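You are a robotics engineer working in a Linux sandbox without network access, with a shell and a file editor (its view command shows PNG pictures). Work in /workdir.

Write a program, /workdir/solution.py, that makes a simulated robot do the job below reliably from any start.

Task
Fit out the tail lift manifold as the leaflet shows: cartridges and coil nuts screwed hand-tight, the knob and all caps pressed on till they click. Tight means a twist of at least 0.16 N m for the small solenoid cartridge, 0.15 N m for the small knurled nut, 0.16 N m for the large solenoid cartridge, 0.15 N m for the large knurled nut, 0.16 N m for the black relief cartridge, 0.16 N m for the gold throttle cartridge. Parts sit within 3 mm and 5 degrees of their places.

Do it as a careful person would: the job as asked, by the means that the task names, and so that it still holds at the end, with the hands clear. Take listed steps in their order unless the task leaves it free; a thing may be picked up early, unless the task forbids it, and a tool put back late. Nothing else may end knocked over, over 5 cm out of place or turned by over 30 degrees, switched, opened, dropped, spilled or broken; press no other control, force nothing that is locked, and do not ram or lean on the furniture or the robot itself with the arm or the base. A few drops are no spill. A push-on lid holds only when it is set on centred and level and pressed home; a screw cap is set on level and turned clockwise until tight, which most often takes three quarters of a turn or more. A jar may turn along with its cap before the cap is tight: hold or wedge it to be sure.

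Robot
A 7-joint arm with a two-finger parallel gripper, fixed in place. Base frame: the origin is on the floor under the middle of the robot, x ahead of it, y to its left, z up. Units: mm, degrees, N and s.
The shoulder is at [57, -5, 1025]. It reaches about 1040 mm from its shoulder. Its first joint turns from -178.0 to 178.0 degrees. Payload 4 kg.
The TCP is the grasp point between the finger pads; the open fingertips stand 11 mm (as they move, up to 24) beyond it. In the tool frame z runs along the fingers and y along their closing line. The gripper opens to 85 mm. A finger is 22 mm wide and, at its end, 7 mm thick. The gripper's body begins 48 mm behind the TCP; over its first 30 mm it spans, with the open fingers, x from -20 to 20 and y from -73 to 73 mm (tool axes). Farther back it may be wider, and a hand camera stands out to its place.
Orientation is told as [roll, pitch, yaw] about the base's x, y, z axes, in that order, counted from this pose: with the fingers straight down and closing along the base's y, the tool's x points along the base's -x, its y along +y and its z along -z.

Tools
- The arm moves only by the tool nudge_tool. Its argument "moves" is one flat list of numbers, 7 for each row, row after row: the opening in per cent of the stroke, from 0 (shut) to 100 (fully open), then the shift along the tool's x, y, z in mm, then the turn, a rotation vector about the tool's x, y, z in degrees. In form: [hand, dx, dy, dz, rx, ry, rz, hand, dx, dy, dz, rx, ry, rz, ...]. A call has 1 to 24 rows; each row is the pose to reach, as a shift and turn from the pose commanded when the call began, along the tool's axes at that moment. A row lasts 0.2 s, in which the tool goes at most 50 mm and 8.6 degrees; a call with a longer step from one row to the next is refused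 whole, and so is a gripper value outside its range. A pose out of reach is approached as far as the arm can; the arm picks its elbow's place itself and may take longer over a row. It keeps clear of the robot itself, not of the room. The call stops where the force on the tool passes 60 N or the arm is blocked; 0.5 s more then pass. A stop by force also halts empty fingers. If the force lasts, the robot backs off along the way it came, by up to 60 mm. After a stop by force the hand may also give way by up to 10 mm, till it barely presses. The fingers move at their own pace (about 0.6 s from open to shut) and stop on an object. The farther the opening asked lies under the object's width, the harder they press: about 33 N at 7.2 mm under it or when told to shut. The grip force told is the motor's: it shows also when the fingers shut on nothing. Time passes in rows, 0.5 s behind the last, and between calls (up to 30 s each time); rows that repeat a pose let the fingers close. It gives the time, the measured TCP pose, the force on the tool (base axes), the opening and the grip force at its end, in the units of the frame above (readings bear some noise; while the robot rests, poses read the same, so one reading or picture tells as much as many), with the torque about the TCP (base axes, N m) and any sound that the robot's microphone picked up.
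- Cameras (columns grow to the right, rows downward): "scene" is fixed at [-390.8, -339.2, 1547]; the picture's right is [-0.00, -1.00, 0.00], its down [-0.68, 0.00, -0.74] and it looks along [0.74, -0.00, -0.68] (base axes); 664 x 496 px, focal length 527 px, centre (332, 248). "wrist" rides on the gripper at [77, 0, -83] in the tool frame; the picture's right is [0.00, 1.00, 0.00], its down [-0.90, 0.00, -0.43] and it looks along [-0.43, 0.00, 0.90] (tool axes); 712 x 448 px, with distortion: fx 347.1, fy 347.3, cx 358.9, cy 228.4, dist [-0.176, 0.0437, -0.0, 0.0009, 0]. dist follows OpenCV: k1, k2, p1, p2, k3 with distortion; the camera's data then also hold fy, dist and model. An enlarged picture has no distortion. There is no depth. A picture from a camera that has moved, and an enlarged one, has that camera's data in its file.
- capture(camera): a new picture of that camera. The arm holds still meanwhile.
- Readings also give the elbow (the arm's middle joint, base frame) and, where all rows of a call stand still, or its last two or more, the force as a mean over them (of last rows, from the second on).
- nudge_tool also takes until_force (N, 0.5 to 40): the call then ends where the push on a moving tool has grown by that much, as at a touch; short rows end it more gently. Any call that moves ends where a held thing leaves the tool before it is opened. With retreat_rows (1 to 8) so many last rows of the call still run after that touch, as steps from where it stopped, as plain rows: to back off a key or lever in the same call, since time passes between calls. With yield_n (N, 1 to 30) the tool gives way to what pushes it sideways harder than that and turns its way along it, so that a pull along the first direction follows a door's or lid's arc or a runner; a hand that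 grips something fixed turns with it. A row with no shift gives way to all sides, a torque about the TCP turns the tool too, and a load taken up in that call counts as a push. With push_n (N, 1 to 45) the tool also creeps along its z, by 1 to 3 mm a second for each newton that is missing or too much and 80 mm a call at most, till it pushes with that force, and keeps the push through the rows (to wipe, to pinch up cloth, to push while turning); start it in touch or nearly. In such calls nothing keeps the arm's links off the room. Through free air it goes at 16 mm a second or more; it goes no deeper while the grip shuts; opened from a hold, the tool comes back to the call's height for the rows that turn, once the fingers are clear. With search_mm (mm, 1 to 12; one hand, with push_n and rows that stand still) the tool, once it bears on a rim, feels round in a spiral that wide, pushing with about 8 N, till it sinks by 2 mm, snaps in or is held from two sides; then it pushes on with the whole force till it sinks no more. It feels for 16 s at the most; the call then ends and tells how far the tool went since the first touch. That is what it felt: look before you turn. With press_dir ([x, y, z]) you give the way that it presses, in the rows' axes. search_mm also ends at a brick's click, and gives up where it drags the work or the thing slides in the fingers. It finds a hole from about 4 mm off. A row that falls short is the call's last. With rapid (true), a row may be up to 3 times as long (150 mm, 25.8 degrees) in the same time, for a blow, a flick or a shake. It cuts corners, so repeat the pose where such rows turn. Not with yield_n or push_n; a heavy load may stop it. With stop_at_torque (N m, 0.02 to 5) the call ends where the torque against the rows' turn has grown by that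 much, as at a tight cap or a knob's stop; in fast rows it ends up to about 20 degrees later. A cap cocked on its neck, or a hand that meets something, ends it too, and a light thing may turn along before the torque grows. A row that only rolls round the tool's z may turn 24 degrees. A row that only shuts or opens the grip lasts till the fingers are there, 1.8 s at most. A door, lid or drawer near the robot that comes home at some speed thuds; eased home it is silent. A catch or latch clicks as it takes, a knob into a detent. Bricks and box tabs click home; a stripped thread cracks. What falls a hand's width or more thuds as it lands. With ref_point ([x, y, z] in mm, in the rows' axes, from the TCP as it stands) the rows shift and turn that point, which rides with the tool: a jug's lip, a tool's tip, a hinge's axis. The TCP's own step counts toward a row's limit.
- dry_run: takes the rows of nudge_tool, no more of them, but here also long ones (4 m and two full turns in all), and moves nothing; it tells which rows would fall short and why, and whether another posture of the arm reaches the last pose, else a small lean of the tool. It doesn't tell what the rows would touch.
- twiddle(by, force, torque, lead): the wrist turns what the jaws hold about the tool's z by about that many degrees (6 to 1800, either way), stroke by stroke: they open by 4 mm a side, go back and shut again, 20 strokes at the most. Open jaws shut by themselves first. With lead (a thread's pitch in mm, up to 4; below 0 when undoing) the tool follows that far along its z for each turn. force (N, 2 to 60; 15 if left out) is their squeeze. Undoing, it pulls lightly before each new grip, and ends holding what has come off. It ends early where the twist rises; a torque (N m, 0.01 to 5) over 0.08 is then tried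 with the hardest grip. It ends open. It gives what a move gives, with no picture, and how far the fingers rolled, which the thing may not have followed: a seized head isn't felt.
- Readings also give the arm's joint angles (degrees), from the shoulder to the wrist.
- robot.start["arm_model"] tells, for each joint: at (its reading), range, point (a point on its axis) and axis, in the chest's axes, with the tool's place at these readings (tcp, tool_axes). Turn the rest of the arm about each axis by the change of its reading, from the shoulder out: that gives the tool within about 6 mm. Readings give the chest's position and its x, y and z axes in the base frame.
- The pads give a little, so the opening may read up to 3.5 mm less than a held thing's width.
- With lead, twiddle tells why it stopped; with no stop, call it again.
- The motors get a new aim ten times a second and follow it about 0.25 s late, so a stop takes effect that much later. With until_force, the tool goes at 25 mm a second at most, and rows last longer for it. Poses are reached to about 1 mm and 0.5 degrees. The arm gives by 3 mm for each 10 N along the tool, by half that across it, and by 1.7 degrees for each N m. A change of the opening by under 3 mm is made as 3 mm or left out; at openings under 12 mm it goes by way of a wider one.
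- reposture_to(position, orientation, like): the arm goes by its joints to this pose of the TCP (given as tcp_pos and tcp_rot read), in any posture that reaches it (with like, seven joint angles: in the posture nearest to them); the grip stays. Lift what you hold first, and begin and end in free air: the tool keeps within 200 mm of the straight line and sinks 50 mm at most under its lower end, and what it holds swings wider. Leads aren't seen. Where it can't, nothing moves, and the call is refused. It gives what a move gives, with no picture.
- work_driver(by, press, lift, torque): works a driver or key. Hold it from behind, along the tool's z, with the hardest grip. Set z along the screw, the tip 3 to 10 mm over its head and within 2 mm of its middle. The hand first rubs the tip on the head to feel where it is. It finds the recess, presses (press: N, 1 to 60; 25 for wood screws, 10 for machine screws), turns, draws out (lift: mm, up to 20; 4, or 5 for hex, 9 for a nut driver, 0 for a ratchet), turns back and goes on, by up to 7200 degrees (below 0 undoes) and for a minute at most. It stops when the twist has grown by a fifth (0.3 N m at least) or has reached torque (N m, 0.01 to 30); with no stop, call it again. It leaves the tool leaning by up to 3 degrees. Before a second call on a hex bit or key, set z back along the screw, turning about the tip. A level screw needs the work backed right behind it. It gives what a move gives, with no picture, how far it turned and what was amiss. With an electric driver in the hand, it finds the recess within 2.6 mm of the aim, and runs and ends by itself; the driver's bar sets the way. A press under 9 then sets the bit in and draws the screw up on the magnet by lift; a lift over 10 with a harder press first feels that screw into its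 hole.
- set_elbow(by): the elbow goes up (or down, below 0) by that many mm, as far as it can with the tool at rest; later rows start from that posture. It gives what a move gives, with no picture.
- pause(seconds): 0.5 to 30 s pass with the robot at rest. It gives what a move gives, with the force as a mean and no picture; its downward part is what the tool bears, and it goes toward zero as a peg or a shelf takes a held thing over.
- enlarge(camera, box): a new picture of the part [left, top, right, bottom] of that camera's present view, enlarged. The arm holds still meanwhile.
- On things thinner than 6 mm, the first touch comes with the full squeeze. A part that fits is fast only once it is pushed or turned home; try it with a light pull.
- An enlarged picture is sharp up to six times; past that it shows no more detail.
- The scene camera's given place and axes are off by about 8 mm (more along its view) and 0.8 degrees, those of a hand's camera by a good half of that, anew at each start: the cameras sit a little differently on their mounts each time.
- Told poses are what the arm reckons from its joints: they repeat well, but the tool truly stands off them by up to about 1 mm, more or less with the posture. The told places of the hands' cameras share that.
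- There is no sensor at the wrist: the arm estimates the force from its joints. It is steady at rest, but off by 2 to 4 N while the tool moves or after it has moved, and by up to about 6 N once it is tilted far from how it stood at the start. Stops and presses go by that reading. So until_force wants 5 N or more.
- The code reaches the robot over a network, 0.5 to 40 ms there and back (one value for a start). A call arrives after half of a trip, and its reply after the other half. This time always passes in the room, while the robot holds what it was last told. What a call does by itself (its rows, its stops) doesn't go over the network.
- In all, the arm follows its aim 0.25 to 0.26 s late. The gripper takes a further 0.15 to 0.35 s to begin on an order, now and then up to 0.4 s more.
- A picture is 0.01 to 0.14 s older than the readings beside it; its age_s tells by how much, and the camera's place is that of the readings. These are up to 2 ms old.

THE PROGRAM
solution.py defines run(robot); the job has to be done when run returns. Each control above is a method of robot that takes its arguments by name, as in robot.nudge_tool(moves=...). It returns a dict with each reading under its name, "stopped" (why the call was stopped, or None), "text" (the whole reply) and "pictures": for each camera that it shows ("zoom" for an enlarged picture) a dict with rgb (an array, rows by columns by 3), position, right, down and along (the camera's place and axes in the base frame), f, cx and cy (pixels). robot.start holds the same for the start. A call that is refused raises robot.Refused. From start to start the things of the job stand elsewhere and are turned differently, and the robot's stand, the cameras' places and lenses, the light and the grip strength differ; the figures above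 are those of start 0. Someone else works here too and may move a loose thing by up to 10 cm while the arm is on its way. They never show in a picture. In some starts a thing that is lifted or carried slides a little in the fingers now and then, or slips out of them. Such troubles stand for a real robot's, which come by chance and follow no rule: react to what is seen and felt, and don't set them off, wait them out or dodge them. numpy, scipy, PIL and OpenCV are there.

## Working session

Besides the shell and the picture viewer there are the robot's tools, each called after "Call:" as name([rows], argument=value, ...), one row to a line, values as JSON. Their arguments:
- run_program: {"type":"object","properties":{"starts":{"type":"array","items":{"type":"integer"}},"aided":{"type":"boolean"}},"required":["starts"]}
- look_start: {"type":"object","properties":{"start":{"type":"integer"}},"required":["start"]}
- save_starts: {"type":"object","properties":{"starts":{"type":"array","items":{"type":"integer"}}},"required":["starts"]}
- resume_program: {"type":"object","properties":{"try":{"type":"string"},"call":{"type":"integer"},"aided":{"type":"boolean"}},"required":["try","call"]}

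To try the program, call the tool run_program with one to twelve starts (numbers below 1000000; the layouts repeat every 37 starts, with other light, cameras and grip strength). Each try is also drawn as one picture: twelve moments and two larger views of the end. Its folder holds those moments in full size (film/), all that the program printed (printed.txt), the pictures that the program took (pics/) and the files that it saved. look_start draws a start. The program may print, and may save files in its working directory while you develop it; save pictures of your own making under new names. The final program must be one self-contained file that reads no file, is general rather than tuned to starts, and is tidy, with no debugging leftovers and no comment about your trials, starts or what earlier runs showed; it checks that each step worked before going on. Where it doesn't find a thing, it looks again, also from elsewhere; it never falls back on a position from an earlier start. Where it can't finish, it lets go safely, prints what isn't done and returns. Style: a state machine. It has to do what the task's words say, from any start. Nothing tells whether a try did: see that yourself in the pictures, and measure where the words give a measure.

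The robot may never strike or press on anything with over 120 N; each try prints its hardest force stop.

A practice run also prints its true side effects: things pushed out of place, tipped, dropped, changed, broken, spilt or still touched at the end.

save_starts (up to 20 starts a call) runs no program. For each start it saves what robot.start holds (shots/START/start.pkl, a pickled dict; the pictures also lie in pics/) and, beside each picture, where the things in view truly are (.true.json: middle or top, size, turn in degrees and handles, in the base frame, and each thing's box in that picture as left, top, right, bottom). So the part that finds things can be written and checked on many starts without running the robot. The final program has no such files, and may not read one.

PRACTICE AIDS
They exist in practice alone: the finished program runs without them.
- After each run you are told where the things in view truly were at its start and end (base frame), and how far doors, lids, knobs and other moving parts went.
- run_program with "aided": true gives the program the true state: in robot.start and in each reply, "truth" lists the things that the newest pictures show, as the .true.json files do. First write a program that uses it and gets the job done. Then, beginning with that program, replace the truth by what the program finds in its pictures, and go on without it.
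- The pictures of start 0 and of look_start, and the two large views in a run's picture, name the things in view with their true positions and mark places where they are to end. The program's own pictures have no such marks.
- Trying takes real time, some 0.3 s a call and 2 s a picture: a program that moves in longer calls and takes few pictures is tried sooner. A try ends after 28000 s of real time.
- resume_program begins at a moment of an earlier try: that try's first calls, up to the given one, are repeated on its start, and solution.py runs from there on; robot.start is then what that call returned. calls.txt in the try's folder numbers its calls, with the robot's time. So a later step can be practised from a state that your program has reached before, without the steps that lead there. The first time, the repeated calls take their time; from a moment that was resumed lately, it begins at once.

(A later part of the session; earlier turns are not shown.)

Call:
run_program(starts=[0], aided=true)

```text
start 0: the program ran to its end; ended at 1511 s after 934 calls; force stops 0; side effects: mf large spacer is still touched; picture: runs/014_start0/film.png
truly, at the start (base frame, mm): small coil spacer middle [725.0, -218.0, 744.0], turned -17.0 degrees; small valve coil middle [474.0, -79.0, 760.0], turned 51.0 degrees; large coil spacer middle [259.0, -325.0, 744.0], turned -66.0 degrees; large valve coil middle [424.0, -181.0, 765.0], turned -57.0 degrees; small solenoid cartridge middle [857.0, -36.0, 753.0], turned -106.0 degrees; small knurled nut middle [330.0, -227.0, 747.0], turned -56.0 degrees; large solenoid cartridge middle [666.0, -283.0, 757.0], turned 60.0 degrees; large knurled nut middle [619.0, -62.0, 747.0], turned -69.0 degrees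; black relief cartridge middle [797.0, -149.0, 757.0], turned 62.0 degrees; gold throttle cartridge middle [771.0, 91.0, 753.0], turned -97.0 degrees; orange tamper cap middle [186.0, -514.0, 752.0], turned -162.0 degrees; green throttle knob middle [346.0, -655.0, 749.0], turned -138.0 degrees; red port cap middle [151.0, -335.0, 748.0], turned -37.0 degrees; yellow port cap middle [406.0, -501.0, 748.0], turned -112.0 degrees; yellow port cap middle [236.0, -547.0, 748.0], turned -109.0 degrees; black port cap middle [228.0, -458.0, 748.0], turned -33.0 degrees
truly, at the end (base frame, mm): small valve coil middle [474.0, -79.0, 760.0], turned 51.0 degrees; large coil spacer middle [259.0, -326.0, 911.0], turned -67.0 degrees; large valve coil middle [424.0, -181.0, 765.0], turned -57.0 degrees; small knurled nut middle [330.0, -227.0, 747.0], turned -56.0 degrees; large solenoid cartridge middle [496.0, -333.0, 833.0], turned -150.0 degrees; large knurled nut middle [619.0, -62.0, 747.0], turned -69.0 degrees; black relief cartridge middle [446.0, -383.0, 814.0], turned 123.0 degrees; gold throttle cartridge middle [397.0, -432.0, 807.0], turned 139.0 degrees; orange tamper cap middle [186.0, -514.0, 752.0], turned -162.0 degrees; green throttle knob middle [346.0, -655.0, 749.0], turned -138.0 degrees; red port cap middle [513.0, -231.0, 825.0], turned 37.0 degrees; yellow port cap middle [485.0, -259.0, 825.0], turned 128.0 degrees; yellow port cap middle [457.0, -287.0, 825.0], turned -34.0 degrees; black port cap middle [428.0, -315.0, 825.0], turned 42.0 degrees; yellow port cap middle [372.0, -372.0, 825.0], turned -169.0 degrees; yellow port cap middle [400.0, -344.0, 825.0], turned -113.0 degrees
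left ['large coil spacer at SV2', 'small valve coil at SV1', 'large valve coil at SV2', 'small knurled nut at SV1', 'large knurled nut at SV2', 'orange tamper cap at RV', 'green throttle knob at FC'] t=1511 real=765
```

```bash
cd /workdir && grep -v '^    ' runs/014_start0/out.txt | cut -c1-170 | head -130; awk '/^CHOOSE red/,/^CHOOSE yellow port cap at A1/' runs/014_start0/out.txt | cut -c1-200
```

```text
LOCATE red port cap at P t=0 real=0 cpu=1
SURVEY red port cap at P t=12 real=7 cpu=3
  fix [-1.23  3.7  -0.04  0.25 -0.22 -0.04] M [ 451.72 -339.56  808.     -0.     -0.   -135.1 ] found 19 []
CHOOSE red port cap at P t=70 real=61 cpu=35
  plan red port cap at [ 209.67 -215.32  -59.59] tilt 0 tooltilt 0 phi 0 tip [0.   0.   3.37] w 24 open 40 cost 9.4 aside False
APPROACH red port cap at P t=70 real=63 cpu=36
TAKE red port cap at P t=105 real=72 cpu=37
CARRY_OVER red port cap at P t=116 real=77 cpu=37
SET_ON red port cap at P t=120 real=80 cpu=37
INSPECT red port cap at P t=133 real=86 cpu=38
inspect red port cap at P [   0.02    0.47    0.8    -0.13   -0.09 -148.95] 1.0
CHOOSE yellow port cap at A1 t=134 real=88 cpu=38
  plan yellow port cap at [146.57  82.21 -59.55] tilt 0 tooltilt 0 phi 0 tip [0.   0.   3.37] w 21 open 37 cost 32.1 aside False
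APPROACH yellow port cap at A1 t=134 real=89 cpu=39
APPROACH yellow port cap at A1 t=144 real=94 cpu=40
APPROACH yellow port cap at A1 t=157 real=100 cpu=42
TAKE yellow port cap at A1 t=170 real=105 cpu=43
CARRY_OVER yellow port cap at A1 t=181 real=109 cpu=43
SET_ON yellow port cap at A1 t=190 real=117 cpu=43
INSPECT yellow port cap at A1 t=203 real=124 cpu=43
inspect yellow port cap at A1 [-0.09  0.57  1.04 -0.04  0.09 15.61] 1.0
CHOOSE yellow port cap at B1 t=204 real=125 cpu=44
  plan yellow port cap at [300.24  -5.56 -59.86] tilt 0 tooltilt 0 phi 0 tip [0.   0.   3.37] w 21 open 37 cost 6.1 aside False
APPROACH yellow port cap at B1 t=204 real=126 cpu=44
TAKE yellow port cap at B1 t=209 real=129 cpu=45
CARRY_OVER yellow port cap at B1 t=220 real=133 cpu=45
SET_ON yellow port cap at B1 t=224 real=137 cpu=45
INSPECT yellow port cap at B1 t=237 real=143 cpu=45
inspect yellow port cap at B1 [   0.11    0.57    0.88   -0.24   -0.06 -151.51] 1.0
CHOOSE black port cap at M t=238 real=145 cpu=46
  plan black port cap at [242.29 -74.86 -60.23] tilt 0 tooltilt 0 phi 0 tip [0.   0.   6.25] w 17 open 33 cost 8.0 aside False
APPROACH black port cap at M t=238 real=145 cpu=46
TAKE black port cap at M t=244 real=149 cpu=47
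CARRY_OVER black port cap at M t=254 real=152 cpu=47
SET_ON black port cap at M t=259 real=156 cpu=48
INSPECT black port cap at M t=272 real=162 cpu=48
inspect black port cap at M [   0.36    0.65    1.07   -0.25    0.01 -150.9 ] 1.0
CHOOSE yellow port cap at A2 t=273 real=163 cpu=48
  plan yellow port cap at [401.54 -78.56 -59.97] tilt 0 tooltilt 0 phi 0 tip [0.   0.   3.37] w 21 open 37 cost 6.3 aside False
APPROACH yellow port cap at A2 t=273 real=164 cpu=48
TAKE yellow port cap at A2 t=278 real=167 cpu=49
CARRY_OVER yellow port cap at A2 t=289 real=171 cpu=49
SET_ON yellow port cap at A2 t=293 real=174 cpu=50
INSPECT yellow port cap at A2 t=305 real=180 cpu=50
inspect yellow port cap at A2 [  0.15   0.24   0.81   0.03   0.13 135.04] 1.0
CHOOSE yellow port cap at B2 t=307 real=182 cpu=50
  plan yellow port cap at [436.9   -7.55 -59.79] tilt 0 tooltilt 0 phi 0 tip [0.   0.   3.37] w 21 open 37 cost 6.4 aside False
APPROACH yellow port cap at B2 t=307 real=183 cpu=51
TAKE yellow port cap at B2 t=311 real=186 cpu=51
CARRY_OVER yellow port cap at B2 t=322 real=190 cpu=51
SET_ON yellow port cap at B2 t=326 real=194 cpu=52
INSPECT yellow port cap at B2 t=339 real=200 cpu=52
inspect yellow port cap at B2 [  0.08   0.2    0.68   0.01  -0.09 134.05] 1.0
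CHOOSE blue port cap at T t=340 real=202 cpu=52
  plan blue port cap at [ 420.07 -184.39  -59.12] tilt 0 tooltilt 0 phi 0 tip [0.   0.   3.38] w 28 open 44 cost 6.1 aside False
APPROACH blue port cap at T t=340 real=203 cpu=53
TAKE blue port cap at T t=345 real=206 cpu=53
CARRY_OVER blue port cap at T t=356 real=211 cpu=53
SET_ON blue port cap at T t=360 real=215 cpu=54
INSPECT blue port cap at T t=372 real=221 cpu=54
inspect blue port cap at T [  0.81   0.84   2.34   0.07   0.26 135.4 ] 0.9955357142857143
CHOOSE gold throttle cartridge at FC t=374 real=222 cpu=54
  plan gold throttle cartridge at [-530.25  -78.78  -56.6 ] tilt 79 tooltilt 19 phi 60 tip [ 6.06 -0.   45.  ] w 31 open 47 cost 29.8 aside False
APPROACH gold throttle cartridge at FC t=374 real=227 cpu=59
APPROACH gold throttle cartridge at FC t=384 real=234 cpu=62
TAKE gold throttle cartridge at FC t=390 real=238 cpu=63
CARRY_OVER gold throttle cartridge at FC t=400 real=242 cpu=63
SET_ON gold throttle cartridge at FC t=407 real=247 cpu=64
SCREW gold throttle cartridge at FC t=420 real=252 cpu=64
INSPECT gold throttle cartridge at FC t=596 real=320 cpu=65
inspect gold throttle cartridge at FC [ 0.12  0.02 -1.23 -0.18 -0.    4.34] 0.9463087248322147
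CHOOSE black relief cartridge at RV t=597 real=322 cpu=65
MAKE_ROOM black relief cartridge at RV t=597 real=326 cpu=68
  plan black relief cartridge at [-378.37  109.93  -52.09] tilt 80 tooltilt 10 phi 90 tip [ 7.   -0.   42.12] w 37 open 53 cost 16.3 aside True
APPROACH black relief cartridge at RV t=597 real=327 cpu=69
APPROACH black relief cartridge at RV t=607 real=332 cpu=71
TAKE black relief cartridge at RV t=611 real=337 cpu=72
CARRY_OVER black relief cartridge at RV t=622 real=341 cpu=73
PUT_ASIDE black relief cartridge at RV t=628 real=345 cpu=73
CHOOSE black relief cartridge at RV t=635 real=348 cpu=73
  plan black relief cartridge at [-420.28 -159.97  -51.53] tilt 80 tooltilt 35 phi 45 tip [ 4.95 -0.   43.55] w 37 open 53 cost 29.4 aside False
APPROACH black relief cartridge at RV t=635 real=359 cpu=83
APPROACH black relief cartridge at RV t=653 real=375 cpu=92
TAKE black relief cartridge at RV t=665 real=380 cpu=93
CARRY_OVER black relief cartridge at RV t=676 real=384 cpu=93
SET_ON black relief cartridge at RV t=683 real=390 cpu=94
SCREW black relief cartridge at RV t=702 real=399 cpu=94
INSPECT black relief cartridge at RV t=879 real=472 cpu=95
inspect black relief cartridge at RV [ 0.04 -0.14 -0.84 -0.01  0.02 -2.4 ] 0.6625766871165644
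CHOOSE small solenoid cartridge at SV1 t=880 real=473 cpu=96
  plan small solenoid cartridge at [-500.12   71.51  -55.45] tilt 88 tooltilt 35 phi 53 tip [ 2.78  0.   65.04] w 13 open 29 cost 37.0 aside False
APPROACH small solenoid cartridge at SV1 t=880 real=479 cpu=101
TAKE small solenoid cartridge at SV1 t=891 real=484 cpu=102
CARRY_OVER small solenoid cartridge at SV1 t=902 real=488 cpu=102
SET_ON small solenoid cartridge at SV1 t=908 real=493 cpu=103
SCREW small solenoid cartridge at SV1 t=927 real=502 cpu=103
INSPECT small solenoid cartridge at SV1 t=1149 real=591 cpu=104
inspect small solenoid cartridge at SV1 [ 0.01 -0.21 -0.7  -0.3   0.38  3.5 ] 0.9583333333333334
CHOOSE large solenoid cartridge at SV2 t=1150 real=593 cpu=104
MAKE_ROOM large solenoid cartridge at SV2 t=1150 real=598 cpu=109
  plan large solenoid cartridge at [-188.59  110.45  -52.58] tilt 95 tooltilt 5 phi 90 tip [ 7.    0.   44.25] w 42 open 58 cost 7.9 aside True
APPROACH large solenoid cartridge at SV2 t=1150 real=598 cpu=109
APPROACH large solenoid cartridge at SV2 t=1159 real=603 cpu=111
TAKE large solenoid cartridge at SV2 t=1163 real=607 cpu=112
CARRY_OVER large solenoid cartridge at SV2 t=1175 real=611 cpu=112
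PUT_ASIDE large solenoid cartridge at SV2 t=1179 real=614 cpu=113
CHOOSE large solenoid cartridge at SV2 t=1186 real=617 cpu=113
  plan large solenoid cartridge at [-420.61 -160.04  -50.76] tilt 90 tooltilt 52 phi 38 tip [ 4.26 -0.   40.82] w 42 open 58 cost 33.2 aside False
APPROACH large solenoid cartridge at SV2 t=1186 real=623 cpu=119
TAKE large solenoid cartridge at SV2 t=1200 real=629 cpu=119
CARRY_OVER large solenoid cartridge at SV2 t=1211 real=633 cpu=120
SET_ON large solenoid cartridge at SV2 t=1220 real=638 cpu=120
SCREW large solenoid cartridge at SV2 t=1232 real=643 cpu=120
INSPECT large solenoid cartridge at SV2 t=1454 real=730 cpu=122
inspect large solenoid cartridge at SV2 [ 0.14  0.09  0.06 -0.21  0.23  2.27] 0.5362318840579711
CHOOSE small coil spacer at SV1 t=1455 real=732 cpu=122
  plan small coil spacer at [-279.02  106.89  -63.43] tilt 0 tooltilt 0 phi 0 tip [0.   0.   3.12] w 25 open 41 cost 22.5 aside False
APPROACH small coil spacer at SV1 t=1455 real=733 cpu=123
TAKE small coil spacer at SV1 t=1460 real=736 cpu=123
CARRY_OVER small coil spacer at SV1 t=1470 real=741 cpu=123
SET_ON small coil spacer at SV1 t=1474 real=744 cpu=124
INSPECT small coil spacer at SV1 t=1489 real=751 cpu=124
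inspect small coil spacer at SV1 [ -0.16   0.44   0.41  -0.8    0.61 165.43] 0.9819004524886877
CHOOSE large coil spacer at SV2 t=1490 real=753 cpu=124
  plan large coil spacer at [ 127.28 -146.54  -63.6 ] tilt 0 tooltilt 0 phi 0 tip [0. 0. 4.] w 28 open 44 cost 34.7 aside False
APPROACH large coil spacer at SV2 t=1490 real=756 cpu=127
TAKE large coil spacer at SV2 t=1498 real=760 cpu=128
CARRY_OVER large coil spacer at SV2 t=1509 real=764 cpu=128
large coil spacer at SV2: the part cannot be set down as it is held
RECOVER large coil spacer at SV2 t=1509 real=764 cpu=128
CHOOSE red port cap at P t=70 real=61 cpu=35
  plan red port cap at [ 209.67 -215.32  -59.59] tilt 0 tooltilt 0 phi 0 tip [0.   0.   3.37] w 24 open 40 cost 9.4 aside False
APPROACH red port cap at P t=70 real=63 cpu=36
    c47 104s nudge n19  p[ 209.87 -215.57   26.2 ] w70.5 F[0.7 0.3 0.2] T-0.08 j[-70  25   6 122  -4  34   4]  
    c48 105s pause n0  p[ 209.94 -215.36   26.5 ] w70.5 F[0.7 0.3 0.5] T-0.05 j[-70  25   6 122  -4  34   4]  
    pic 15
    pic 16
    fit settle/approach [-0.13 -0.07  0.46  0.    0.    0.  ] share 1.00
TAKE red port cap at P t=105 real=72 cpu=37
    c51 107s nudge n1  p[ 209.87 -215.43   26.4 ] w40.5 F[0.7 0.2 0.4] T-0.07 j[-70  25   6 122  -4  34   4]  
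    c52 108s nudge n1  p[ 210.01 -216.98   24.7 ] w40.0 F[ 1.5 -0.4  1.3] T-0.03 j[-70  25   6 122  -4  33   5]  
    c53 109s nudge n4  p[ 210.72 -215.71   -4.6 ] w40.0 F[1.5 1.6 1.2] T0.11 j[-71  29   5 124  -6  27   6]  
    c54 111s nudge n7 {'until_force': 8} p[ 209.66 -216.49  -36.5 ] w40.5 F[0.4 0.3 1.3] T0.01 j[-72  34   4 126  -7  21   6]  
    pic 17
    fit settle/take [ 0.18 -0.16 -0.87  0.    0.    0.  ] share 0.96
    c56 112s nudge n3 {'until_force': 7} p[ 210.15 -216.14  -39.5 ] w40.0 F[0.5 1.5 0.8] T0.0 j[-72  34   4 126  -6  20   7]  
    c57 114s nudge n1  p[ 210.3  -215.99  -40.4 ] w24.0 F[0.5 1.2 1.8] T-0.01 j[-72  34   4 126  -6  20   7]  
    c58 114s nudge n2  p[ 210.01 -216.14  -31.7 ] w24.0 F[ 0.2  1.  -0.3] T-0.21 j[-72  33   4 125  -6  22   7]  
    c59 116s nudge n5  p[ 210.93 -216.63   26.2 ] w24.0 F[ 0.1 -0.4  0.2] T-0.22 j[-71  25   6 122  -5  33   5]  
CARRY_OVER red port cap at P t=116 real=77 cpu=37
    c60 120s nudge n14  p[-120.45  -35.76   62.6 ] w24.0 F[1.8 0.8 1.3] T-0.02 j[-35  37 -14  89  10  55  19]  
    c61 120s pause n0  p[-120.38  -35.55   62.8 ] w24.0 F[1.9 0.9 1.1] T-0.03 j[-35  37 -14  89  10  55  19]  
    pic 18
    pic 19
    fit measure_hold/carry_over [-0.14 -0.71  0.36 -0.15  0.35 -0.01] share 0.94
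    fit measure_hold/carry_over [-0.02 -0.01  0.02 -0.14  0.1  -0.01] share 1.00
    fit sighted/carry_over [ 0.43 -0.06 -0.56 -0.01  0.05 -0.04] share 0.78
SET_ON red port cap at P t=120 real=80 cpu=37
    c64 122s nudge n2  p[-119.18  -33.07   53.3 ] w24.0 F[ 0.   0.6 -0.6] T0.02 j[-36  39 -14  88  10  55  19]  
    c65 122s nudge n2  p[-119.89  -33.78   53.4 ] w24.0 F[-0.9  1.3  0.7] T0.01 j[-36  39 -14  88  10  55  19]  
    c66 123s nudge n2  p[-119.18  -33.22   53.3 ] w24.0 F[0.6 2.1 0.7] T-0.02 j[-36  39 -14  88  10  55  19]  
    c67 124s nudge n2  p[-119.54  -33.57   53.4 ] w24.0 F[ 0.8  1.2 -0.4] T-0.03 j[-36  39 -14  88  10  55  19]  
    c68 127s nudge n11 {'until_force': 7} p[-119.61  -33.36   37.1 ] w24.0 F[ 1.5 -0.3  1. ] T-0.11 j[-35  40 -13  89  10  52  19] stopped in row 11: the force on the tool changed by as much as was as
    c69 129s nudge n7 {'until_force': 16} p[-119.54  -33.43   35.8 ] w24.0 F[-2.1  2.  14.1] T-0.01 j[-35  40 -13  90  11  52  19]  ['heard: snap']
    c70 130s nudge n1  p[-119.61  -33.5    35.8 ] w34.0 F[ 1.8 -0.1  1.5] T-0.05 j[-35  40 -13  90  11  52  18]  
    c71 131s nudge n2  p[-119.46  -34.06   43.4 ] w34.0 F[ 1.3  1.4 -1.6] T-0.09 j[-36  40 -13  89  10  53  19]  
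    c72 133s nudge n4  p[-119.89  -33.64   62.7 ] w34.0 F[ 0.8  1.4 -1.9] T-0.33 j[-36  38 -14  88  10  56  20]  
INSPECT red port cap at P t=133 real=86 cpu=38
    c73 134s nudge n1  p[-119.75  -33.5    63.2 ] w85.2 F[0.1 1.5 0.9] T-0.2 j[-35  38 -13  87  10  56  19]  
    pic 20
    fit sighted/inspect [ 0.29  0.19 -0.19  0.    0.04 -0.02] share 0.82
    pic 21
inspect red port cap at P [   0.02    0.47    0.8    -0.13   -0.09 -148.95] 1.0
CHOOSE yellow port cap at A1 t=134 real=88 cpu=38
```

```bash
cd /workdir && wc -l src/*.py dev/*.py && cat dev/build.sh && cat src/a_base.py src/d_arm.py
```

```text
    87 src/a_base.py
   168 src/b_shapes.py
   142 src/c_view.py
   203 src/d_arm.py
    98 src/e_bench.py
   116 src/f_parts.py
   321 src/g_find.py
   224 src/h_plan.py
   548 src/i_job.py
    29 dev/lib.py
    13 dev/log.py
     9 dev/ml.py
    17 dev/mont.py
    39 dev/r1.py
    11 dev/r2.py
    29 dev/t_find.py
    53 dev/trace.py
    67 dev/x0.py
    52 dev/x1.py
    45 dev/x2.py
    23 dev/x3.py
  2294 total
#!/bin/bash
# usage: build.sh [dev files...]  -> solution.py from src/*.py plus dev extras
cd /workdir; cat src/[a-z]_*.py "$@" > solution.py; python -c "import ast;ast.parse(open('solution.py').read())" && wc -l solution.py
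"""Fit out the tail lift manifold in the order of its leaflet.

Lengths are in mm, angles in degrees, forces in N and torques in N m.  A pose is a 4 x 4 matrix in the base
frame.  A part's own frame has z along its axis and its origin at the end that goes on first.  The manifold's
frame lies in the middle of its top face, x from port P to port T and y towards the leaflet.
"""
from dataclasses import dataclass
from functools import cached_property, lru_cache
from itertools import product

import cv2
import numpy as np
from scipy.ndimage import gaussian_filter1d
from scipy.optimize import linear_sum_assignment
from scipy.spatial import ConvexHull, cKDTree
from scipy.spatial.transform import Rotation

UP = np.array([0., 0., 1.])


class Fault(Exception):
    """A piece of the work did not come off."""


# ---------------------------------------------------------------- poses

def rot(axis, angle):
    return Rotation.from_euler(axis, angle, degrees=True).as_matrix()


def pose(position=(0, 0, 0), axes=np.eye(3)):
    out = np.eye(4)
    out[:3, :3], out[:3, 3] = axes, position
    return out


def twist(six):
    """The pose for a shift and a rotation vector."""
    return pose(six[:3], Rotation.from_rotvec(six[3:6], degrees=True).as_matrix())


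def untwist(frame):
    return np.r_[frame[:3, 3], Rotation.from_matrix(frame[:3, :3]).as_rotvec(degrees=True)]


def inverse(frame):
    return pose(-frame[:3, :3].T @ frame[:3, 3], frame[:3, :3].T)


def carry(frame, points):
    return np.asarray(points, float) @ frame[:3, :3].T + frame[:3, 3]


def shifted(frame, shift):
    return pose(frame[:3, 3] + shift, frame[:3, :3])


def spun(angle):
    return pose(axes=rot('z', angle))


def unit(vector):
    return vector / (np.linalg.norm(vector, axis=-1, keepdims=True) + 1e-12)


def heading(vector):
    return float(np.degrees(np.arctan2(vector[1], vector[0])))


def wrap(angle):
    return (angle + 180) % 360 - 180


def tilt_of(frame):
    return float(np.degrees(np.arccos(np.clip(frame[2, 2], -1, 1))))


def downward(yaw, lean=0.):
    """Tool axes: fingers down, turned by yaw, then leant about their closing line (above 0: camera side up)."""
    return rot('z', yaw) @ np.diag([-1., 1., -1.]) @ rot('y', lean)


def circle(radius, z=0., count=24, centre=(0, 0)):
    angle = np.linspace(0, 2 * np.pi, count, endpoint=False)
    return np.c_[centre[0] + radius * np.cos(angle), centre[1] + radius * np.sin(angle), np.full(count, float(z))]



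# ---------------------------------------------------------------- the arm

FULL = 85.
WRIST = 309.
SPAN = (262., 718.)


def tip(width):
    """How far the fingertips stand beyond the TCP at that opening."""
    return 24.4 - 57.15 * (1 - np.sqrt(1 - ((min(width, FULL) / 2 - 6) / 57.15) ** 2))


@lru_cache(None)
def hand(width):
    """Boxes round the gripper, its camera and the wrist as rows of low and high corners, for y >= 0."""
    inner, end = width / 2, tip(width)
    widest = 62 + .13 * width
    return np.array([
        [-11, inner, end - 6, 11, inner + 7, end],
        [-11, inner, end - 39, 11, inner + 13.5, end - 6],
        [-15, inner, end - 45, 15, inner + 26, end - 39],
        [-15, inner, end - 58, 15, inner + 33, end - 44],
        [-19, min(inner, .6 * inner + 4), -64, 19, (inner + 35 + widest) / 2, end - 55],
        [-21, 0, -97, 21, widest, -47.5],
        [-39, 0, -150, 39, 40, -94],
        [-56, 0, -123, -28, 19, -78],
        [58, 0, -120, 99, 16, -76],
        [35, 0, -126, 62, 8, -104],
        [30, 0, -172, 82, 51, -126],
        [-46, 0, -WRIST - 46, 46, 46, -150]], float)


@lru_cache(None)
def fingers(width):
    """What hides the view of the wrist camera."""
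    return Shape([box(b[0::3], sorted(side * (b[1::3] + (-.5, 0))), b[2::3], 'print')
                  for b in hand(width)[:5] for side in (1, -1)] + [box((-17, 17), (-60, 60), (-90, -50), 'print')])


class Chain:
    """The arm's kinematics, for many postures at once."""

    def __init__(self, start):
        model, chest = start['arm_model'], pose(start['chest position'], np.array(start['chest axes']).T)
        self.at, self.limits = np.array(model['at']), np.array(model['range'])
        self.points, self.axes = carry(chest, model['point']), unit(np.array(model['axis']) @ chest[:3, :3].T)
        self.tool = chest @ pose(model['tcp'], np.array(model['tool_axes']).T)
        self.skew = np.cross(np.eye(3), self.axes[:, None])
        self.shoulder = self.points[1]

    def forward(self, joints):
        """Tool poses, and each joint's point and axis."""
        angles = np.radians(np.atleast_2d(joints) - self.at)[..., None, None]
        turns = np.eye(3) + np.sin(angles) * self.skew + (1 - np.cos(angles)) * (self.skew @ self.skew)
        frames, points, axes = np.tile(np.eye(4), (len(turns), 1, 1)), [], []
        for index, point in enumerate(self.points):
            points.append(frames[:, :3, :3] @ point + frames[:, :3, 3])
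            axes.append(frames[:, :3, :3] @ self.axes[index])
            frames[:, :3, :3] = frames[:, :3, :3] @ turns[:, index]
            frames[:, :3, 3] = points[-1] - frames[:, :3, :3] @ point
        return frames @ self.tool, np.stack(points, 1), np.stack(axes, 1)

    def solve(self, goal, seeds, steps=30):
        """The postures that the seeds lead to, and which of them reach the goal."""
        joints = np.array(seeds, float)
        for _ in range(steps):
            tools, points, axes = self.forward(joints)
            turn = Rotation.from_matrix(goal[:3, :3] @ tools[:, :3, :3].transpose(0, 2, 1)).as_rotvec()
            error = np.c_[(goal[:3, 3] - tools[:, :3, 3]) / 300, turn]
            reached = np.linalg.norm(error, axis=1) < 2e-3
            if reached.all():
                break
            slope = np.concatenate([np.cross(axes, tools[:, None, :3, 3] - points) / 300, axes], 2)
            step = (slope @ np.linalg.solve(slope.transpose(0, 2, 1) @ slope + 1e-3 * np.eye(6), error[..., None]))[..., 0]
            joints = wrap(joints + np.degrees(step * np.minimum(1, .5 / (abs(step).max(1, keepdims=True) + 1e-9))))
        return joints, reached

    def room(self, joints):
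        return np.minimum(joints - self.limits[:, 0], self.limits[:, 1] - joints).min(-1)

    def stretch(self, goals):
        """The distance from the shoulder to the wrist."""
        return np.linalg.norm(goals[..., :3, 3] - WRIST * goals[..., :3, 2] - self.shoulder, axis=-1)

    def spans(self, goals, margin=0.):
        stretch = self.stretch(goals)
        return (stretch > SPAN[0] + margin) & (stretch < SPAN[1] - margin)

    def posture(self, goal, near=None):
        """Joint angles for the goal with the elbow up and the wrist unflipped, or None."""
        wrist = goal[:3, 3] - WRIST * goal[:3, 2] - self.shoulder
        roll = wrap(heading(-goal[:3, 0] + goal[:3, 2] * goal[2, 0] / (goal[2, 2] - 1.01)) - heading(wrist) - 180)
        seeds = [[heading(wrist), 40, 0, 90, j5, j6, wrap(roll + j7)] for j5, j6, j7 in
                 ((0, 55, 0), (0, -35, 0), (60, 55, 45), (-60, 55, -45), (60, 55, -45), (-60, 55, 45))]
        joints, reached = self.solve(goal, seeds)
        cost = 3 * np.maximum(30 - self.room(joints), 0) + abs(joints[:, 2]) + .5 * abs(joints[:, 4])
        if near is not None:
            cost += .1 * abs(joints - near).sum(1)
        cost[~reached | (self.room(joints) < 4) | (abs(joints[:, 2]) > 70) | (joints[:, 1] < -45)] = np.inf
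        return joints[cost.argmin()] if np.isfinite(cost.min()) else None


def between(start, goal, shares):
    step = untwist(inverse(start) @ goal)
    return [start @ twist(step * share) for share in shares]


def paced(path, speed, turn):
    """Poses along the path, one for each row, that start and end gently."""
    steps = np.array([untwist(inverse(a) @ b) for a, b in zip(path, path[1:])])
    rows = np.maximum(np.linalg.norm(steps[:, :3], axis=1) / (speed / 5), np.linalg.norm(steps[:, 3:], axis=1) / turn)
    clock = np.r_[0, np.cumsum(rows + 1e-6)]
    count = int(np.ceil(clock[-1]))
    pace = np.ones(count) if speed <= 60 or clock[-1] < .4 else np.r_[.3, .7, np.ones(max(count - 2, 0)), .7, .3]
    places = np.interp(np.cumsum(pace) / pace.sum() * clock[-1], clock, np.arange(len(path)))
    legs = np.minimum(places.astype(int), len(steps) - 1)
    return [path[leg] @ twist(steps[leg] * (place - leg)) for leg, place in zip(legs, places)]


class Arm:
    """The robot's controls in terms of poses."""

    def __init__(self, robot):
        self.robot, self.reply, self.chain = robot, robot.start, Chain(robot.start)
        self.opening, self.heard = FULL, ''

    @property
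    def tcp(self):
        axes = Rotation.from_euler('xyz', self.reply['tcp_rot'], degrees=True).as_matrix() @ downward(0)
        return pose(self.reply['tcp_pos'], axes)

    @property
    def joints(self):
        return np.array(self.reply['joint angles'])

    @property
    def width(self):
        return self.reply['width']

    def call(self, control, **arguments):
        self.reply_before, self.reply = self.reply, getattr(self.robot, control)(**arguments)
        self.heard += ' '.join(line for line in self.reply['text'].split('\n') if line.startswith('heard'))

    def rows(self, poses, start):
        return [float(value) for goal in poses for value in (self.opening / FULL * 100, *untwist(inverse(start) @ goal))]

    def follow(self, poses, **stops):
        """Send one pose for each row; False where the arm stopped or fell short."""
        start = self.tcp
        for first in range(0, len(poses), 24):
            batch = poses[first:first + 24]
            self.call('nudge_tool', moves=self.rows(batch, start), **stops)
            start, error = batch[-1], untwist(inverse(batch[-1]) @ self.tcp)
            if self.reply['stopped'] or abs(error[:3]).max() > 14 or abs(error[3:]).max() > 4:
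                return False
        return True

    def line(self, goal, speed=200., hold=0, **stops):
        return self.follow(paced([self.tcp, goal], speed, 8.3) + [goal] * hold, **stops)

    def trim(self, goal, within=.25):
        """Take out what the arm is off the goal by."""
        for _ in range(3):
            error = untwist(inverse(goal) @ self.tcp)
            if np.linalg.norm(error[:3]) < within and np.linalg.norm(error[3:]) < within:
                break
            self.line(goal, 50, hold=1)

    def wind(self, axis, angle, pace, rise, **stops):
        """Turn the hand about an upright axis, by pace degrees a row at most, while it rises."""
        start = self.tcp
        upright = start[2, 2] < -.999
        shares = middles(abs(angle), pace if upright else min(pace, 7))
        shares += shares[0]
        if upright:
            return self.follow([start @ pose((0, 0, -rise * share), rot('z', -angle * share)) for share in shares], **stops)
        return self.follow([axis @ pose((0, 0, rise * share), rot('z', angle * share)) @ inverse(axis) @ start
                            for share in shares], **stops)

    def feel(self, width, force):
        """Push straight down and feel round for a way in."""
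        self.call('nudge_tool', moves=self.rows([self.tcp] * 3, self.tcp), push_n=force, search_mm=width,
                  press_dir=(-self.tcp[2, :3]).tolist())

    def grip(self, opening):
        self.opening = float(np.clip(opening, 0, FULL))
        self.follow([self.tcp])

    def rest(self):
        self.call('pause', seconds=.5)

    def reposture(self, goal, joints):
        angles = Rotation.from_matrix(goal[:3, :3] @ downward(0)).as_euler('xyz', degrees=True)
        try:
            self.call('reposture_to', position=goal[:3, 3].tolist(), orientation=angles.tolist(), like=joints.tolist())
        except self.robot.Refused:
            return False
        return not self.reply['stopped']

    def picture(self, camera='wrist', frame=None):
        reply = self.robot.capture(camera=camera) if frame is None else self.robot.enlarge(camera=camera, box=frame)
        return next(iter(reply['pictures'].values()))
```

```bash
cd /workdir && cat src/f_parts.py src/h_plan.py
```

```text
# ---------------------------------------------------------------- the parts and the leaflet's steps

@dataclass(eq=False)
class Kind:
    """A sort of part.  Its bands, each (low, high, width, whether six-sided), are where the fingers may take it."""
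    name: str
    family: str
    shape: Shape
    bands: list
    lying: tuple

    @property
    def length(self):
        return self.shape.corners[:, 2].max()

    @property
    def girth(self):
        return np.hypot(*self.shape.corners[:, :2].T).max()

    @cached_property
    def area(self):
        """The size of its outline, on average over all sides."""
        return np.linalg.norm(self.shape.skin[1], axis=1).sum() / 4

    @cached_property
    def core(self):
        """Its shape without a plug that stands out to one side."""
        return Shape(self.shape.solids[:1], self.shape.holes) if self.family == 'coil' else self.shape

    def tilts(self, any_way):
        """How it may rest: as it is laid out, or any way that it can after a fall."""
        if self.family == 'cartridge':
            return 0, 90
        return (0, 90) if any_way else (90,) if self is TAMPER else (0,)

    def resting(self, x, y, level, tilt, turn):
        """The part with its middle over a place of a level surface: upright, lying or upside down."""
        slope, height = self.lying if tilt == 90 else (tilt, self.length / 2)
        return Thing(self.shape, pose((x, y, level + height), rot('z', turn) @ rot('y', slope))
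                     @ pose((0, 0, -self.length / 2)), self)


def cap(name, family, colour, width, height):
    shape = Shape([rod(width / 2, 0, height, colour, (0, 1))], [(0, 0, 0, width / 2 - 2.5, -1)], 3.)
    return Kind(name, family, shape, [(0, height, width, False)], (90, width / 2))


def ring(name, family, colour, width, height, bore):
    holes = [(0, 0, height, bore / 2, 1), (0, 0, 0, bore / 2, -1)]
    shape = Shape([rod(width / 2, 0, height, colour, (.7, .7))], holes, 3.)
    return Kind(name, family, shape, [(0, height, width, False)], (90, width / 2))


def coil(name, width, height, bore):
    plug = box((-9, 9), (width / 2 - 3, width / 2 + 11), (height / 2 - 8, height / 2 + 8), 'coil')
    holes = [(0, 0, height, bore / 2, 1), (0, 0, 0, bore / 2, -1)]
    shape = Shape([rod(width / 2, 0, height, 'coil', (.7, .7)), plug], holes)
    return Kind(name, 'coil', shape, [(0, height, width, False)], (90, width / 2))


def cartridge(name, colour, nose, flats, above, lying):
    solids = [rod(nose, 0, 22, 'steel', (1, 0)), rod(nose + 1.4, 22, 36, colour), hexagon(flats, 36, 50, colour)]
    bands, low = [(0, 22, 2 * nose, False), (22, 36, 2 * nose + 2.8, False), (36, 50, flats, True)], 50
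    for radius, high, paint in above:
        solids.append(rod(radius, low, high, paint))
        bands += [(low, high, 2 * radius, False)] * (high - low > 15 and radius > 6)
        low = high
    return Kind(name, 'cartridge', Shape(solids, spacing=3.), bands, lying)


RED = cap('red port cap', 'cap', 'red', 24, 17)
YELLOW = cap('yellow port cap', 'cap', 'yellow', 21, 17)
BLACK = cap('black port cap', 'cap', 'black', 17, 17)
BLUE = cap('blue port cap', 'cap', 'blue', 27.5, 17)
TAMPER = cap('orange tamper cap', 'cap', 'orange', 23.8, 38.7)
KNOB = cap('green throttle knob', 'cap', 'green', 29.8, 18)
SMALL_SPACER = ring('small coil spacer', 'spacer', 'white', 25, 9, 13.6)
LARGE_SPACER = ring('large coil spacer', 'spacer', 'white', 28, 9, 16.6)
SMALL_NUT = ring('small knurled nut', 'nut', 'black', 28, 15, 11)
LARGE_NUT = ring('large knurled nut', 'nut', 'black', 31, 15, 14)
SMALL_COIL = coil('small valve coil', 36.6, 40, 15)
LARGE_COIL = coil('large valve coil', 45.6, 50, 18)
THROTTLE = cartridge('gold throttle cartridge', 'gold', 6.6, 27, [(8, 57, 'gold'), (4, 70, 'steel')], (79, 13.3))
RELIEF = cartridge('black relief cartridge', 'black', 9.6, 32, [(9, 68, 'black'), (6.8, 73, 'steel'), (4, 84, 'steel')],
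                   (80, 17.))
SMALL_VALVE = cartridge('small solenoid cartridge', 'steel', 8.1, 27, [(6.4, 95, 'steel'), (5, 112, 'steel')], (90, 13.5))
LARGE_VALVE = cartridge('large solenoid cartridge', 'steel', 11.7, 36, [(7.9, 105, 'steel'), (6.4, 122, 'steel')], (90, 18.))


@dataclass(eq=False)
class Step:
    """A part and its place.  The heights are those of its lower end over the block: as it meets the place, when it
    is set on and when it is home.  A part that is screwed has to take the twist."""
    kind: Kind
    place: str
    meets: float
    rests: float
    home: float
    twist: float = 0.

    def seat(self, manifold, height):
        return manifold @ pose((*{**PORTS, **BORES}[self.place][:2], height))

    def __str__(self):
        return f'{self.kind.name} at {self.place}'


STEPS = [*(Step(kind, port, 22.3, 8, 8) for kind, port in zip((RED, YELLOW, YELLOW, BLACK, YELLOW, YELLOW, BLUE), PORTS)),
         Step(THROTTLE, 'FC', 0, -31.3, -36, .3), Step(RELIEF, 'RV', 0, -31.3, -36, .3),
         Step(SMALL_VALVE, 'SV1', 0, -31.3, -36, .42), Step(LARGE_VALVE, 'SV2', 0, -31.3, -36, .42),
         Step(SMALL_SPACER, 'SV1', 76, 14, 14), Step(LARGE_SPACER, 'SV2', 86, 14, 14),
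         Step(SMALL_COIL, 'SV1', 76, 23, 23), Step(LARGE_COIL, 'SV2', 86, 23, 23),
         Step(SMALL_NUT, 'SV1', 76, 73, 63, .22), Step(LARGE_NUT, 'SV2', 86, 83, 73, .22),
         Step(TAMPER, 'RV', 48, 14.5, 14.5), Step(KNOB, 'FC', 34, 21, 21)]
LEAD = 1.5


# ---------------------------------------------------------------- planning

ALLOWANCE = np.array([0, 0, 1, 2, 2, 2, 4, 4, 5, 5, 6, 10.])
FLOOR = 2.8
HOVER = 66.


@lru_cache(None)
def hand_corners(width):
    boxes = hand(width).reshape(-1, 2, 3)
    picks = np.array(list(product((0, 1), repeat=3)))
    corners = boxes[:, picks, np.arange(3)]
    return np.concatenate([corners, corners * (1, -1, 1)], 1)


def hand_gap(tool, width, points):
    """How near the points come to the hand."""
    local = np.float32(tool[:3, :3].T) @ np.asarray(points, np.float32).T - np.float32(tool[:3, 3] @ tool[:3, :3])[:, None]
    local[1] = abs(local[1])
    x, y, z = local
    local = local[:, (z < 48) & (y < 98) & (x > -84) & (x < 126) & ((z < -24) | (abs(x) < 42) & (y < width / 2 + 56))]
    boxes = np.float32(hand(round(width)))
    outside = local - local.clip(boxes[:, :3, None], boxes[:, 3:, None])
    return (np.sqrt(np.einsum('bkn,bkn->bn', outside, outside).min(1, initial=900)) - ALLOWANCE).min()


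def lowest(tools, width):
    """How high the hand stands over the bench."""
    heights = np.einsum('...k,bck->...bc', tools[..., 2, :3], hand_corners(round(width))).min(-1) - ALLOWANCE
    return heights.min(-1) + tools[..., 2, 3] - BENCH


def upward(tool):
    """The way up that keeps a thing between the open fingers."""
    return unit(UP - tool[2, 1] * tool[:3, 1])


@dataclass(eq=False)
class Hold:
    """The tool's pose in the frame of a part, and the least and most that the part measures between the fingers."""
    tool: np.ndarray
    least: float
    width: float
    cost: float


@lru_cache(None)
def holds(kind):
    """Ways to hold a kind of part, each of which may also be spun about its axis."""
    found = []
    leans = np.r_[np.arange(-60, 61, 7.5), np.arange(75, 300, 15)]
    for low, high, least, sided in kind.bands:
        width, line = least * (1.155 if sided else 1), np.outer(np.arange(low + .5, high), UP)
        heights = np.linspace(low + 4, high - 1.5, 5 if high - low < 20 else 7)
        for height, lean, depth, aside in product(heights, leans, (3.5, 7), (0, -5, 5)):
            tool = pose((0, 0, height), downward(0, lean)) @ pose((aside, 0, depth - tip(width)))
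            x, _, z = carry(inverse(tool), line).T
            purchase = np.minimum(11 - abs(x), np.minimum(tip(width) - z, z - tip(width) + 37)).clip(0, 5).sum() / 5
            if purchase > 2 and (lean % 180 or depth < 5) and hand_gap(tool, width + 4, kind.core.cloud) > .5:
                lever = abs(height - 45) / 4 + 4 * (not sided) if kind.family == 'cartridge' else 0
                found.append(Hold(tool, least, width, 60 / min(purchase, 18) + abs(aside) + lever))
    return found


@dataclass(eq=False)
class Move:
    """A pose for the hand, to be reached from above with that opening."""
    tool: np.ndarray
    opening: float
    cost: float

    def above(self, height):
        return shifted(self.tool, height * upward(self.tool))


def tilt_cost(tools):
    tilts = np.degrees(np.arccos(np.clip(-tools[..., 2, 2], -1, 1)))
    return np.where(tilts < 63, tilts ** 2 / 250 + np.minimum(tilts, 7) / 3, np.inf)


class Space:
    """The room that the robot's reach and the things on the bench leave for the hand."""

    def __init__(self, chain, things):
        column = [circle(80, z, 24, chain.points[0]) for z in np.arange(BENCH, chain.shoulder[2] + 60, 20)]
        self.chain, self.things = chain, things
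        self.points = np.float32(np.concatenate(column + [thing.cloud for thing in things]))
        self.tree = cKDTree(self.points[sum(map(len, column)):] if things else [(0, 0, 0)])
        self.walls = [(inverse(thing.frame), solid) for thing in things if thing.kind is None
                      for solid in thing.shape.solids if solid.sharp.all()]

    def gap(self, tool, width):
        gap = hand_gap(tool, width, self.points)
        corners = carry(tool, hand_corners(round(width)))
        for frame, solid in self.walls if 0 < gap < 8 else ():
            outside = (carry(frame, corners) @ solid.normals.T - solid.offsets).max(-1)
            gap = min(gap, (outside.min(1) - ALLOWANCE).min())
        return gap

    def forearm_gap(self, joints):
        points = self.chain.forward(joints)[1]
        return self.tree.query(np.linspace(points[:, 3], points[:, 5], 8), distance_upper_bound=120)[0].min() - 60

    def entry(self, tool, openings, rise):
        """The move down to a pose with the first opening that leaves room to spare, or None."""
        best = None
        for opening in openings:
            gap = np.inf
            for lift in (0, *np.arange(10, rise, 18), rise):
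                gap = min(gap, self.gap(shifted(tool, lift * upward(tool)), opening))
                if gap < 1:
                    break
            else:
                cost = max(6.5 - gap, 0) ** 2 / 3 + (openings[0] - opening) / 2
                best = Move(tool, opening, cost) if best is None or cost < best.cost else best
                if gap > 5:
                    break
        joints = best and self.chain.posture(tool)
        if joints is None or not self.chain.spans(best.above(rise)) or self.forearm_gap(joints) < 10:
            return None
        best.cost += abs(joints[6]) / 60 + max(30 - self.chain.room(joints), 0) / 3 + max(20 - abs(joints[5]), 0) / 5
        return best

    def cheapest(self, tools, costs, judge, width):
        """The cheapest of the moves that judge makes of these poses, given by their numbers; or None."""
        usable = self.chain.spans(tools, 4) & (lowest(tools, width) > FLOOR)
        stretch = self.chain.stretch(tools)
        costs = costs + tilt_cost(tools) + np.maximum(np.maximum(stretch - SPAN[1], SPAN[0] - stretch) + 30, 0) / 4
        best, since, usable = None, 0, usable & np.isfinite(costs)
        for index in np.flatnonzero(usable)[np.argsort(costs[usable])]:
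            if best and (costs[index] > best.cost or since > 60):
                break
            move, since = judge(index), since + bool(best)
            if move and (best is None or move.cost + costs[index] < best.cost):
                best = move
                best.cost += costs[index]
        return best

    def set_down(self, hold, frames, rise):
        """The best move that brings a part, so held, into one of these poses."""
        tools, openings = np.array(frames) @ hold.tool, (hold.width + 10, hold.width + 5)
        return self.cheapest(tools, np.zeros(len(tools)), lambda index: self.entry(tools[index], openings, rise), hold.width)

    def pick_up(self, thing, mount, goals, onward):
        """The best move to take a part by a hold for which onward gives a cost, not None; it carries that hold."""
        ways, spins = holds(thing.kind), np.array([spun(spin) for spin in range(0, 360, 15)])
        tools = (thing.frame @ spins @ np.array([way.tool for way in ways])[:, None]).reshape(-1, 4, 4)
        slopes = np.degrees(np.arcsin(abs(tools[:, 2, 1]).clip(0, 1)))
        later = tilt_cost(np.array(goals)[:, None] @ np.array([way.tool for way in ways])).min(0)
        costs = np.repeat([way.cost for way in ways] + later, len(spins)) + np.where(slopes < 38, .6 * slopes, np.inf)
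        keep = np.flatnonzero(np.isfinite(costs))
        others, cloud = [other for other in self.things if other is not thing], thing.cloud
        near = [other for other in others if np.linalg.norm(other.middle - thing.middle) < other.shape.radius + 120]

        def judge(index):
            tool, way = tools[keep[index]], ways[keep[index] // len(spins)]
            if lowest(tool, way.width + 12) < FLOOR - 1 or hand_gap(tool, way.width + 4, cloud) < .5:
                return None
            move = self.entry(tool, (way.width + 16, way.width + 11, way.width + 6), HOVER)
            hold = Hold(inverse(thing.frame) @ tool, way.least, way.width, way.cost)
            further = move and onward(way, hold)
            if further is None:
                return None
            eye = (move.above(HOVER) @ mount)[:3, 3]
            hidden = np.any([other.shape.hides(other.frame, eye, cloud[::9]) for other in near] + [cloud[::9, 0] > np.inf], 0)
            move.cost, move.hold = move.cost + further - later[keep[index] // len(spins)] + 25 * hidden.mean(), hold
            return move

        return self.cheapest(tools[keep], costs[keep], judge, min(way.width for way in ways))

    def arc(self, seat, hold, opening, longest):
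        """The widest range of spins, up to the longest, through which the hand can turn a part in this seat."""
        spins, rolls = np.arange(0, 360, 10), []
        for spin in spins:
            tool = seat @ spun(spin) @ hold.tool
            free = self.chain.spans(tool, 15) and self.gap(tool, opening) > 2
            joints = self.chain.posture(tool) if free else None
            rolls.append(np.nan if joints is None or self.chain.room(joints) < 22 else joints[6])
        rolls, found = np.tile(rolls, 2), []
        for first in range(len(spins)):
            count = np.argmin(np.r_[abs(np.diff(rolls[first:first + 1 + longest // 10])) < 40, False])
            found += [(count, -abs(rolls[first:first + count + 1]).max(), spins[first])] * bool(count)
        count, _, first = max(found, default=(0, 0, 0))
        return first, first + 10 * count

    def raised(self, tool, rise):
        """A pose so much higher, drawn in or out where the reach asks for it."""
        tool = shifted(tool, rise * UP)
        outward = unit((tool[:3, 3] - WRIST * tool[:3, 2] - self.chain.shoulder) * (1, 1, 0))
        for _ in range(30 * bool(rise)):
            if self.chain.spans(tool, 8):
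                break
            tool = shifted(tool, outward * (8 if self.chain.stretch(tool) < np.mean(SPAN) else -8))
        return tool

    def route(self, start, joints, goal, width, load):
        """A free path to the goal for the hand and the points of its load, or None."""
        def room(tool):
            if load is None:
                return self.gap(tool, width), lowest(tool, width)
            points = carry(tool, load)
            return (min(self.gap(tool, width), self.tree.query(points, distance_upper_bound=40)[0].min()),
                    min(lowest(tool, width), points[:, 2].min() - BENCH))

        needs = np.minimum(np.minimum(room(start), room(goal)) - 2, (18, 60))
        rises = (0, 40, 90, 160, 260)
        firsts = [self.chain.solve(self.raised(start, rise), [joints]) for rise in rises]
        lasts = [self.chain.posture(self.raised(goal, rise), joints) for rise in rises]
        for up, down in sorted(product(range(len(rises)), repeat=2), key=lambda pair: rises[pair[0]] + rises[pair[1]]):
            if not firsts[up][1][0] or lasts[down] is None:
                continue
            postures = np.linspace(firsts[up][0][0], lasts[down], 2 + int(abs(lasts[down] - firsts[up][0][0]).max() / 3))
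            path = [*between(start, self.raised(start, rises[up]), np.linspace(0, 1, 1 + rises[up] // 20)),
                    *self.chain.forward(postures)[0][1:-1],
                    *between(goal, self.raised(goal, rises[down]), np.linspace(0, 1, 1 + rises[down] // 20))[::-1]]
            middle = range(rises[up] // 20, len(path) - rises[down] // 20)
            wide = np.minimum(needs[0] + 4 * np.minimum(np.arange(len(path)), np.arange(len(path))[::-1]), 18)
            if self.forearm_gap(postures) > 10 and all(
                    (np.array(room(path[index])) >= (wide[index] if index in middle else needs[0], needs[1])).all()
                    for index in np.random.default_rng(0).permutation(len(path))):
                return path
        return None
```

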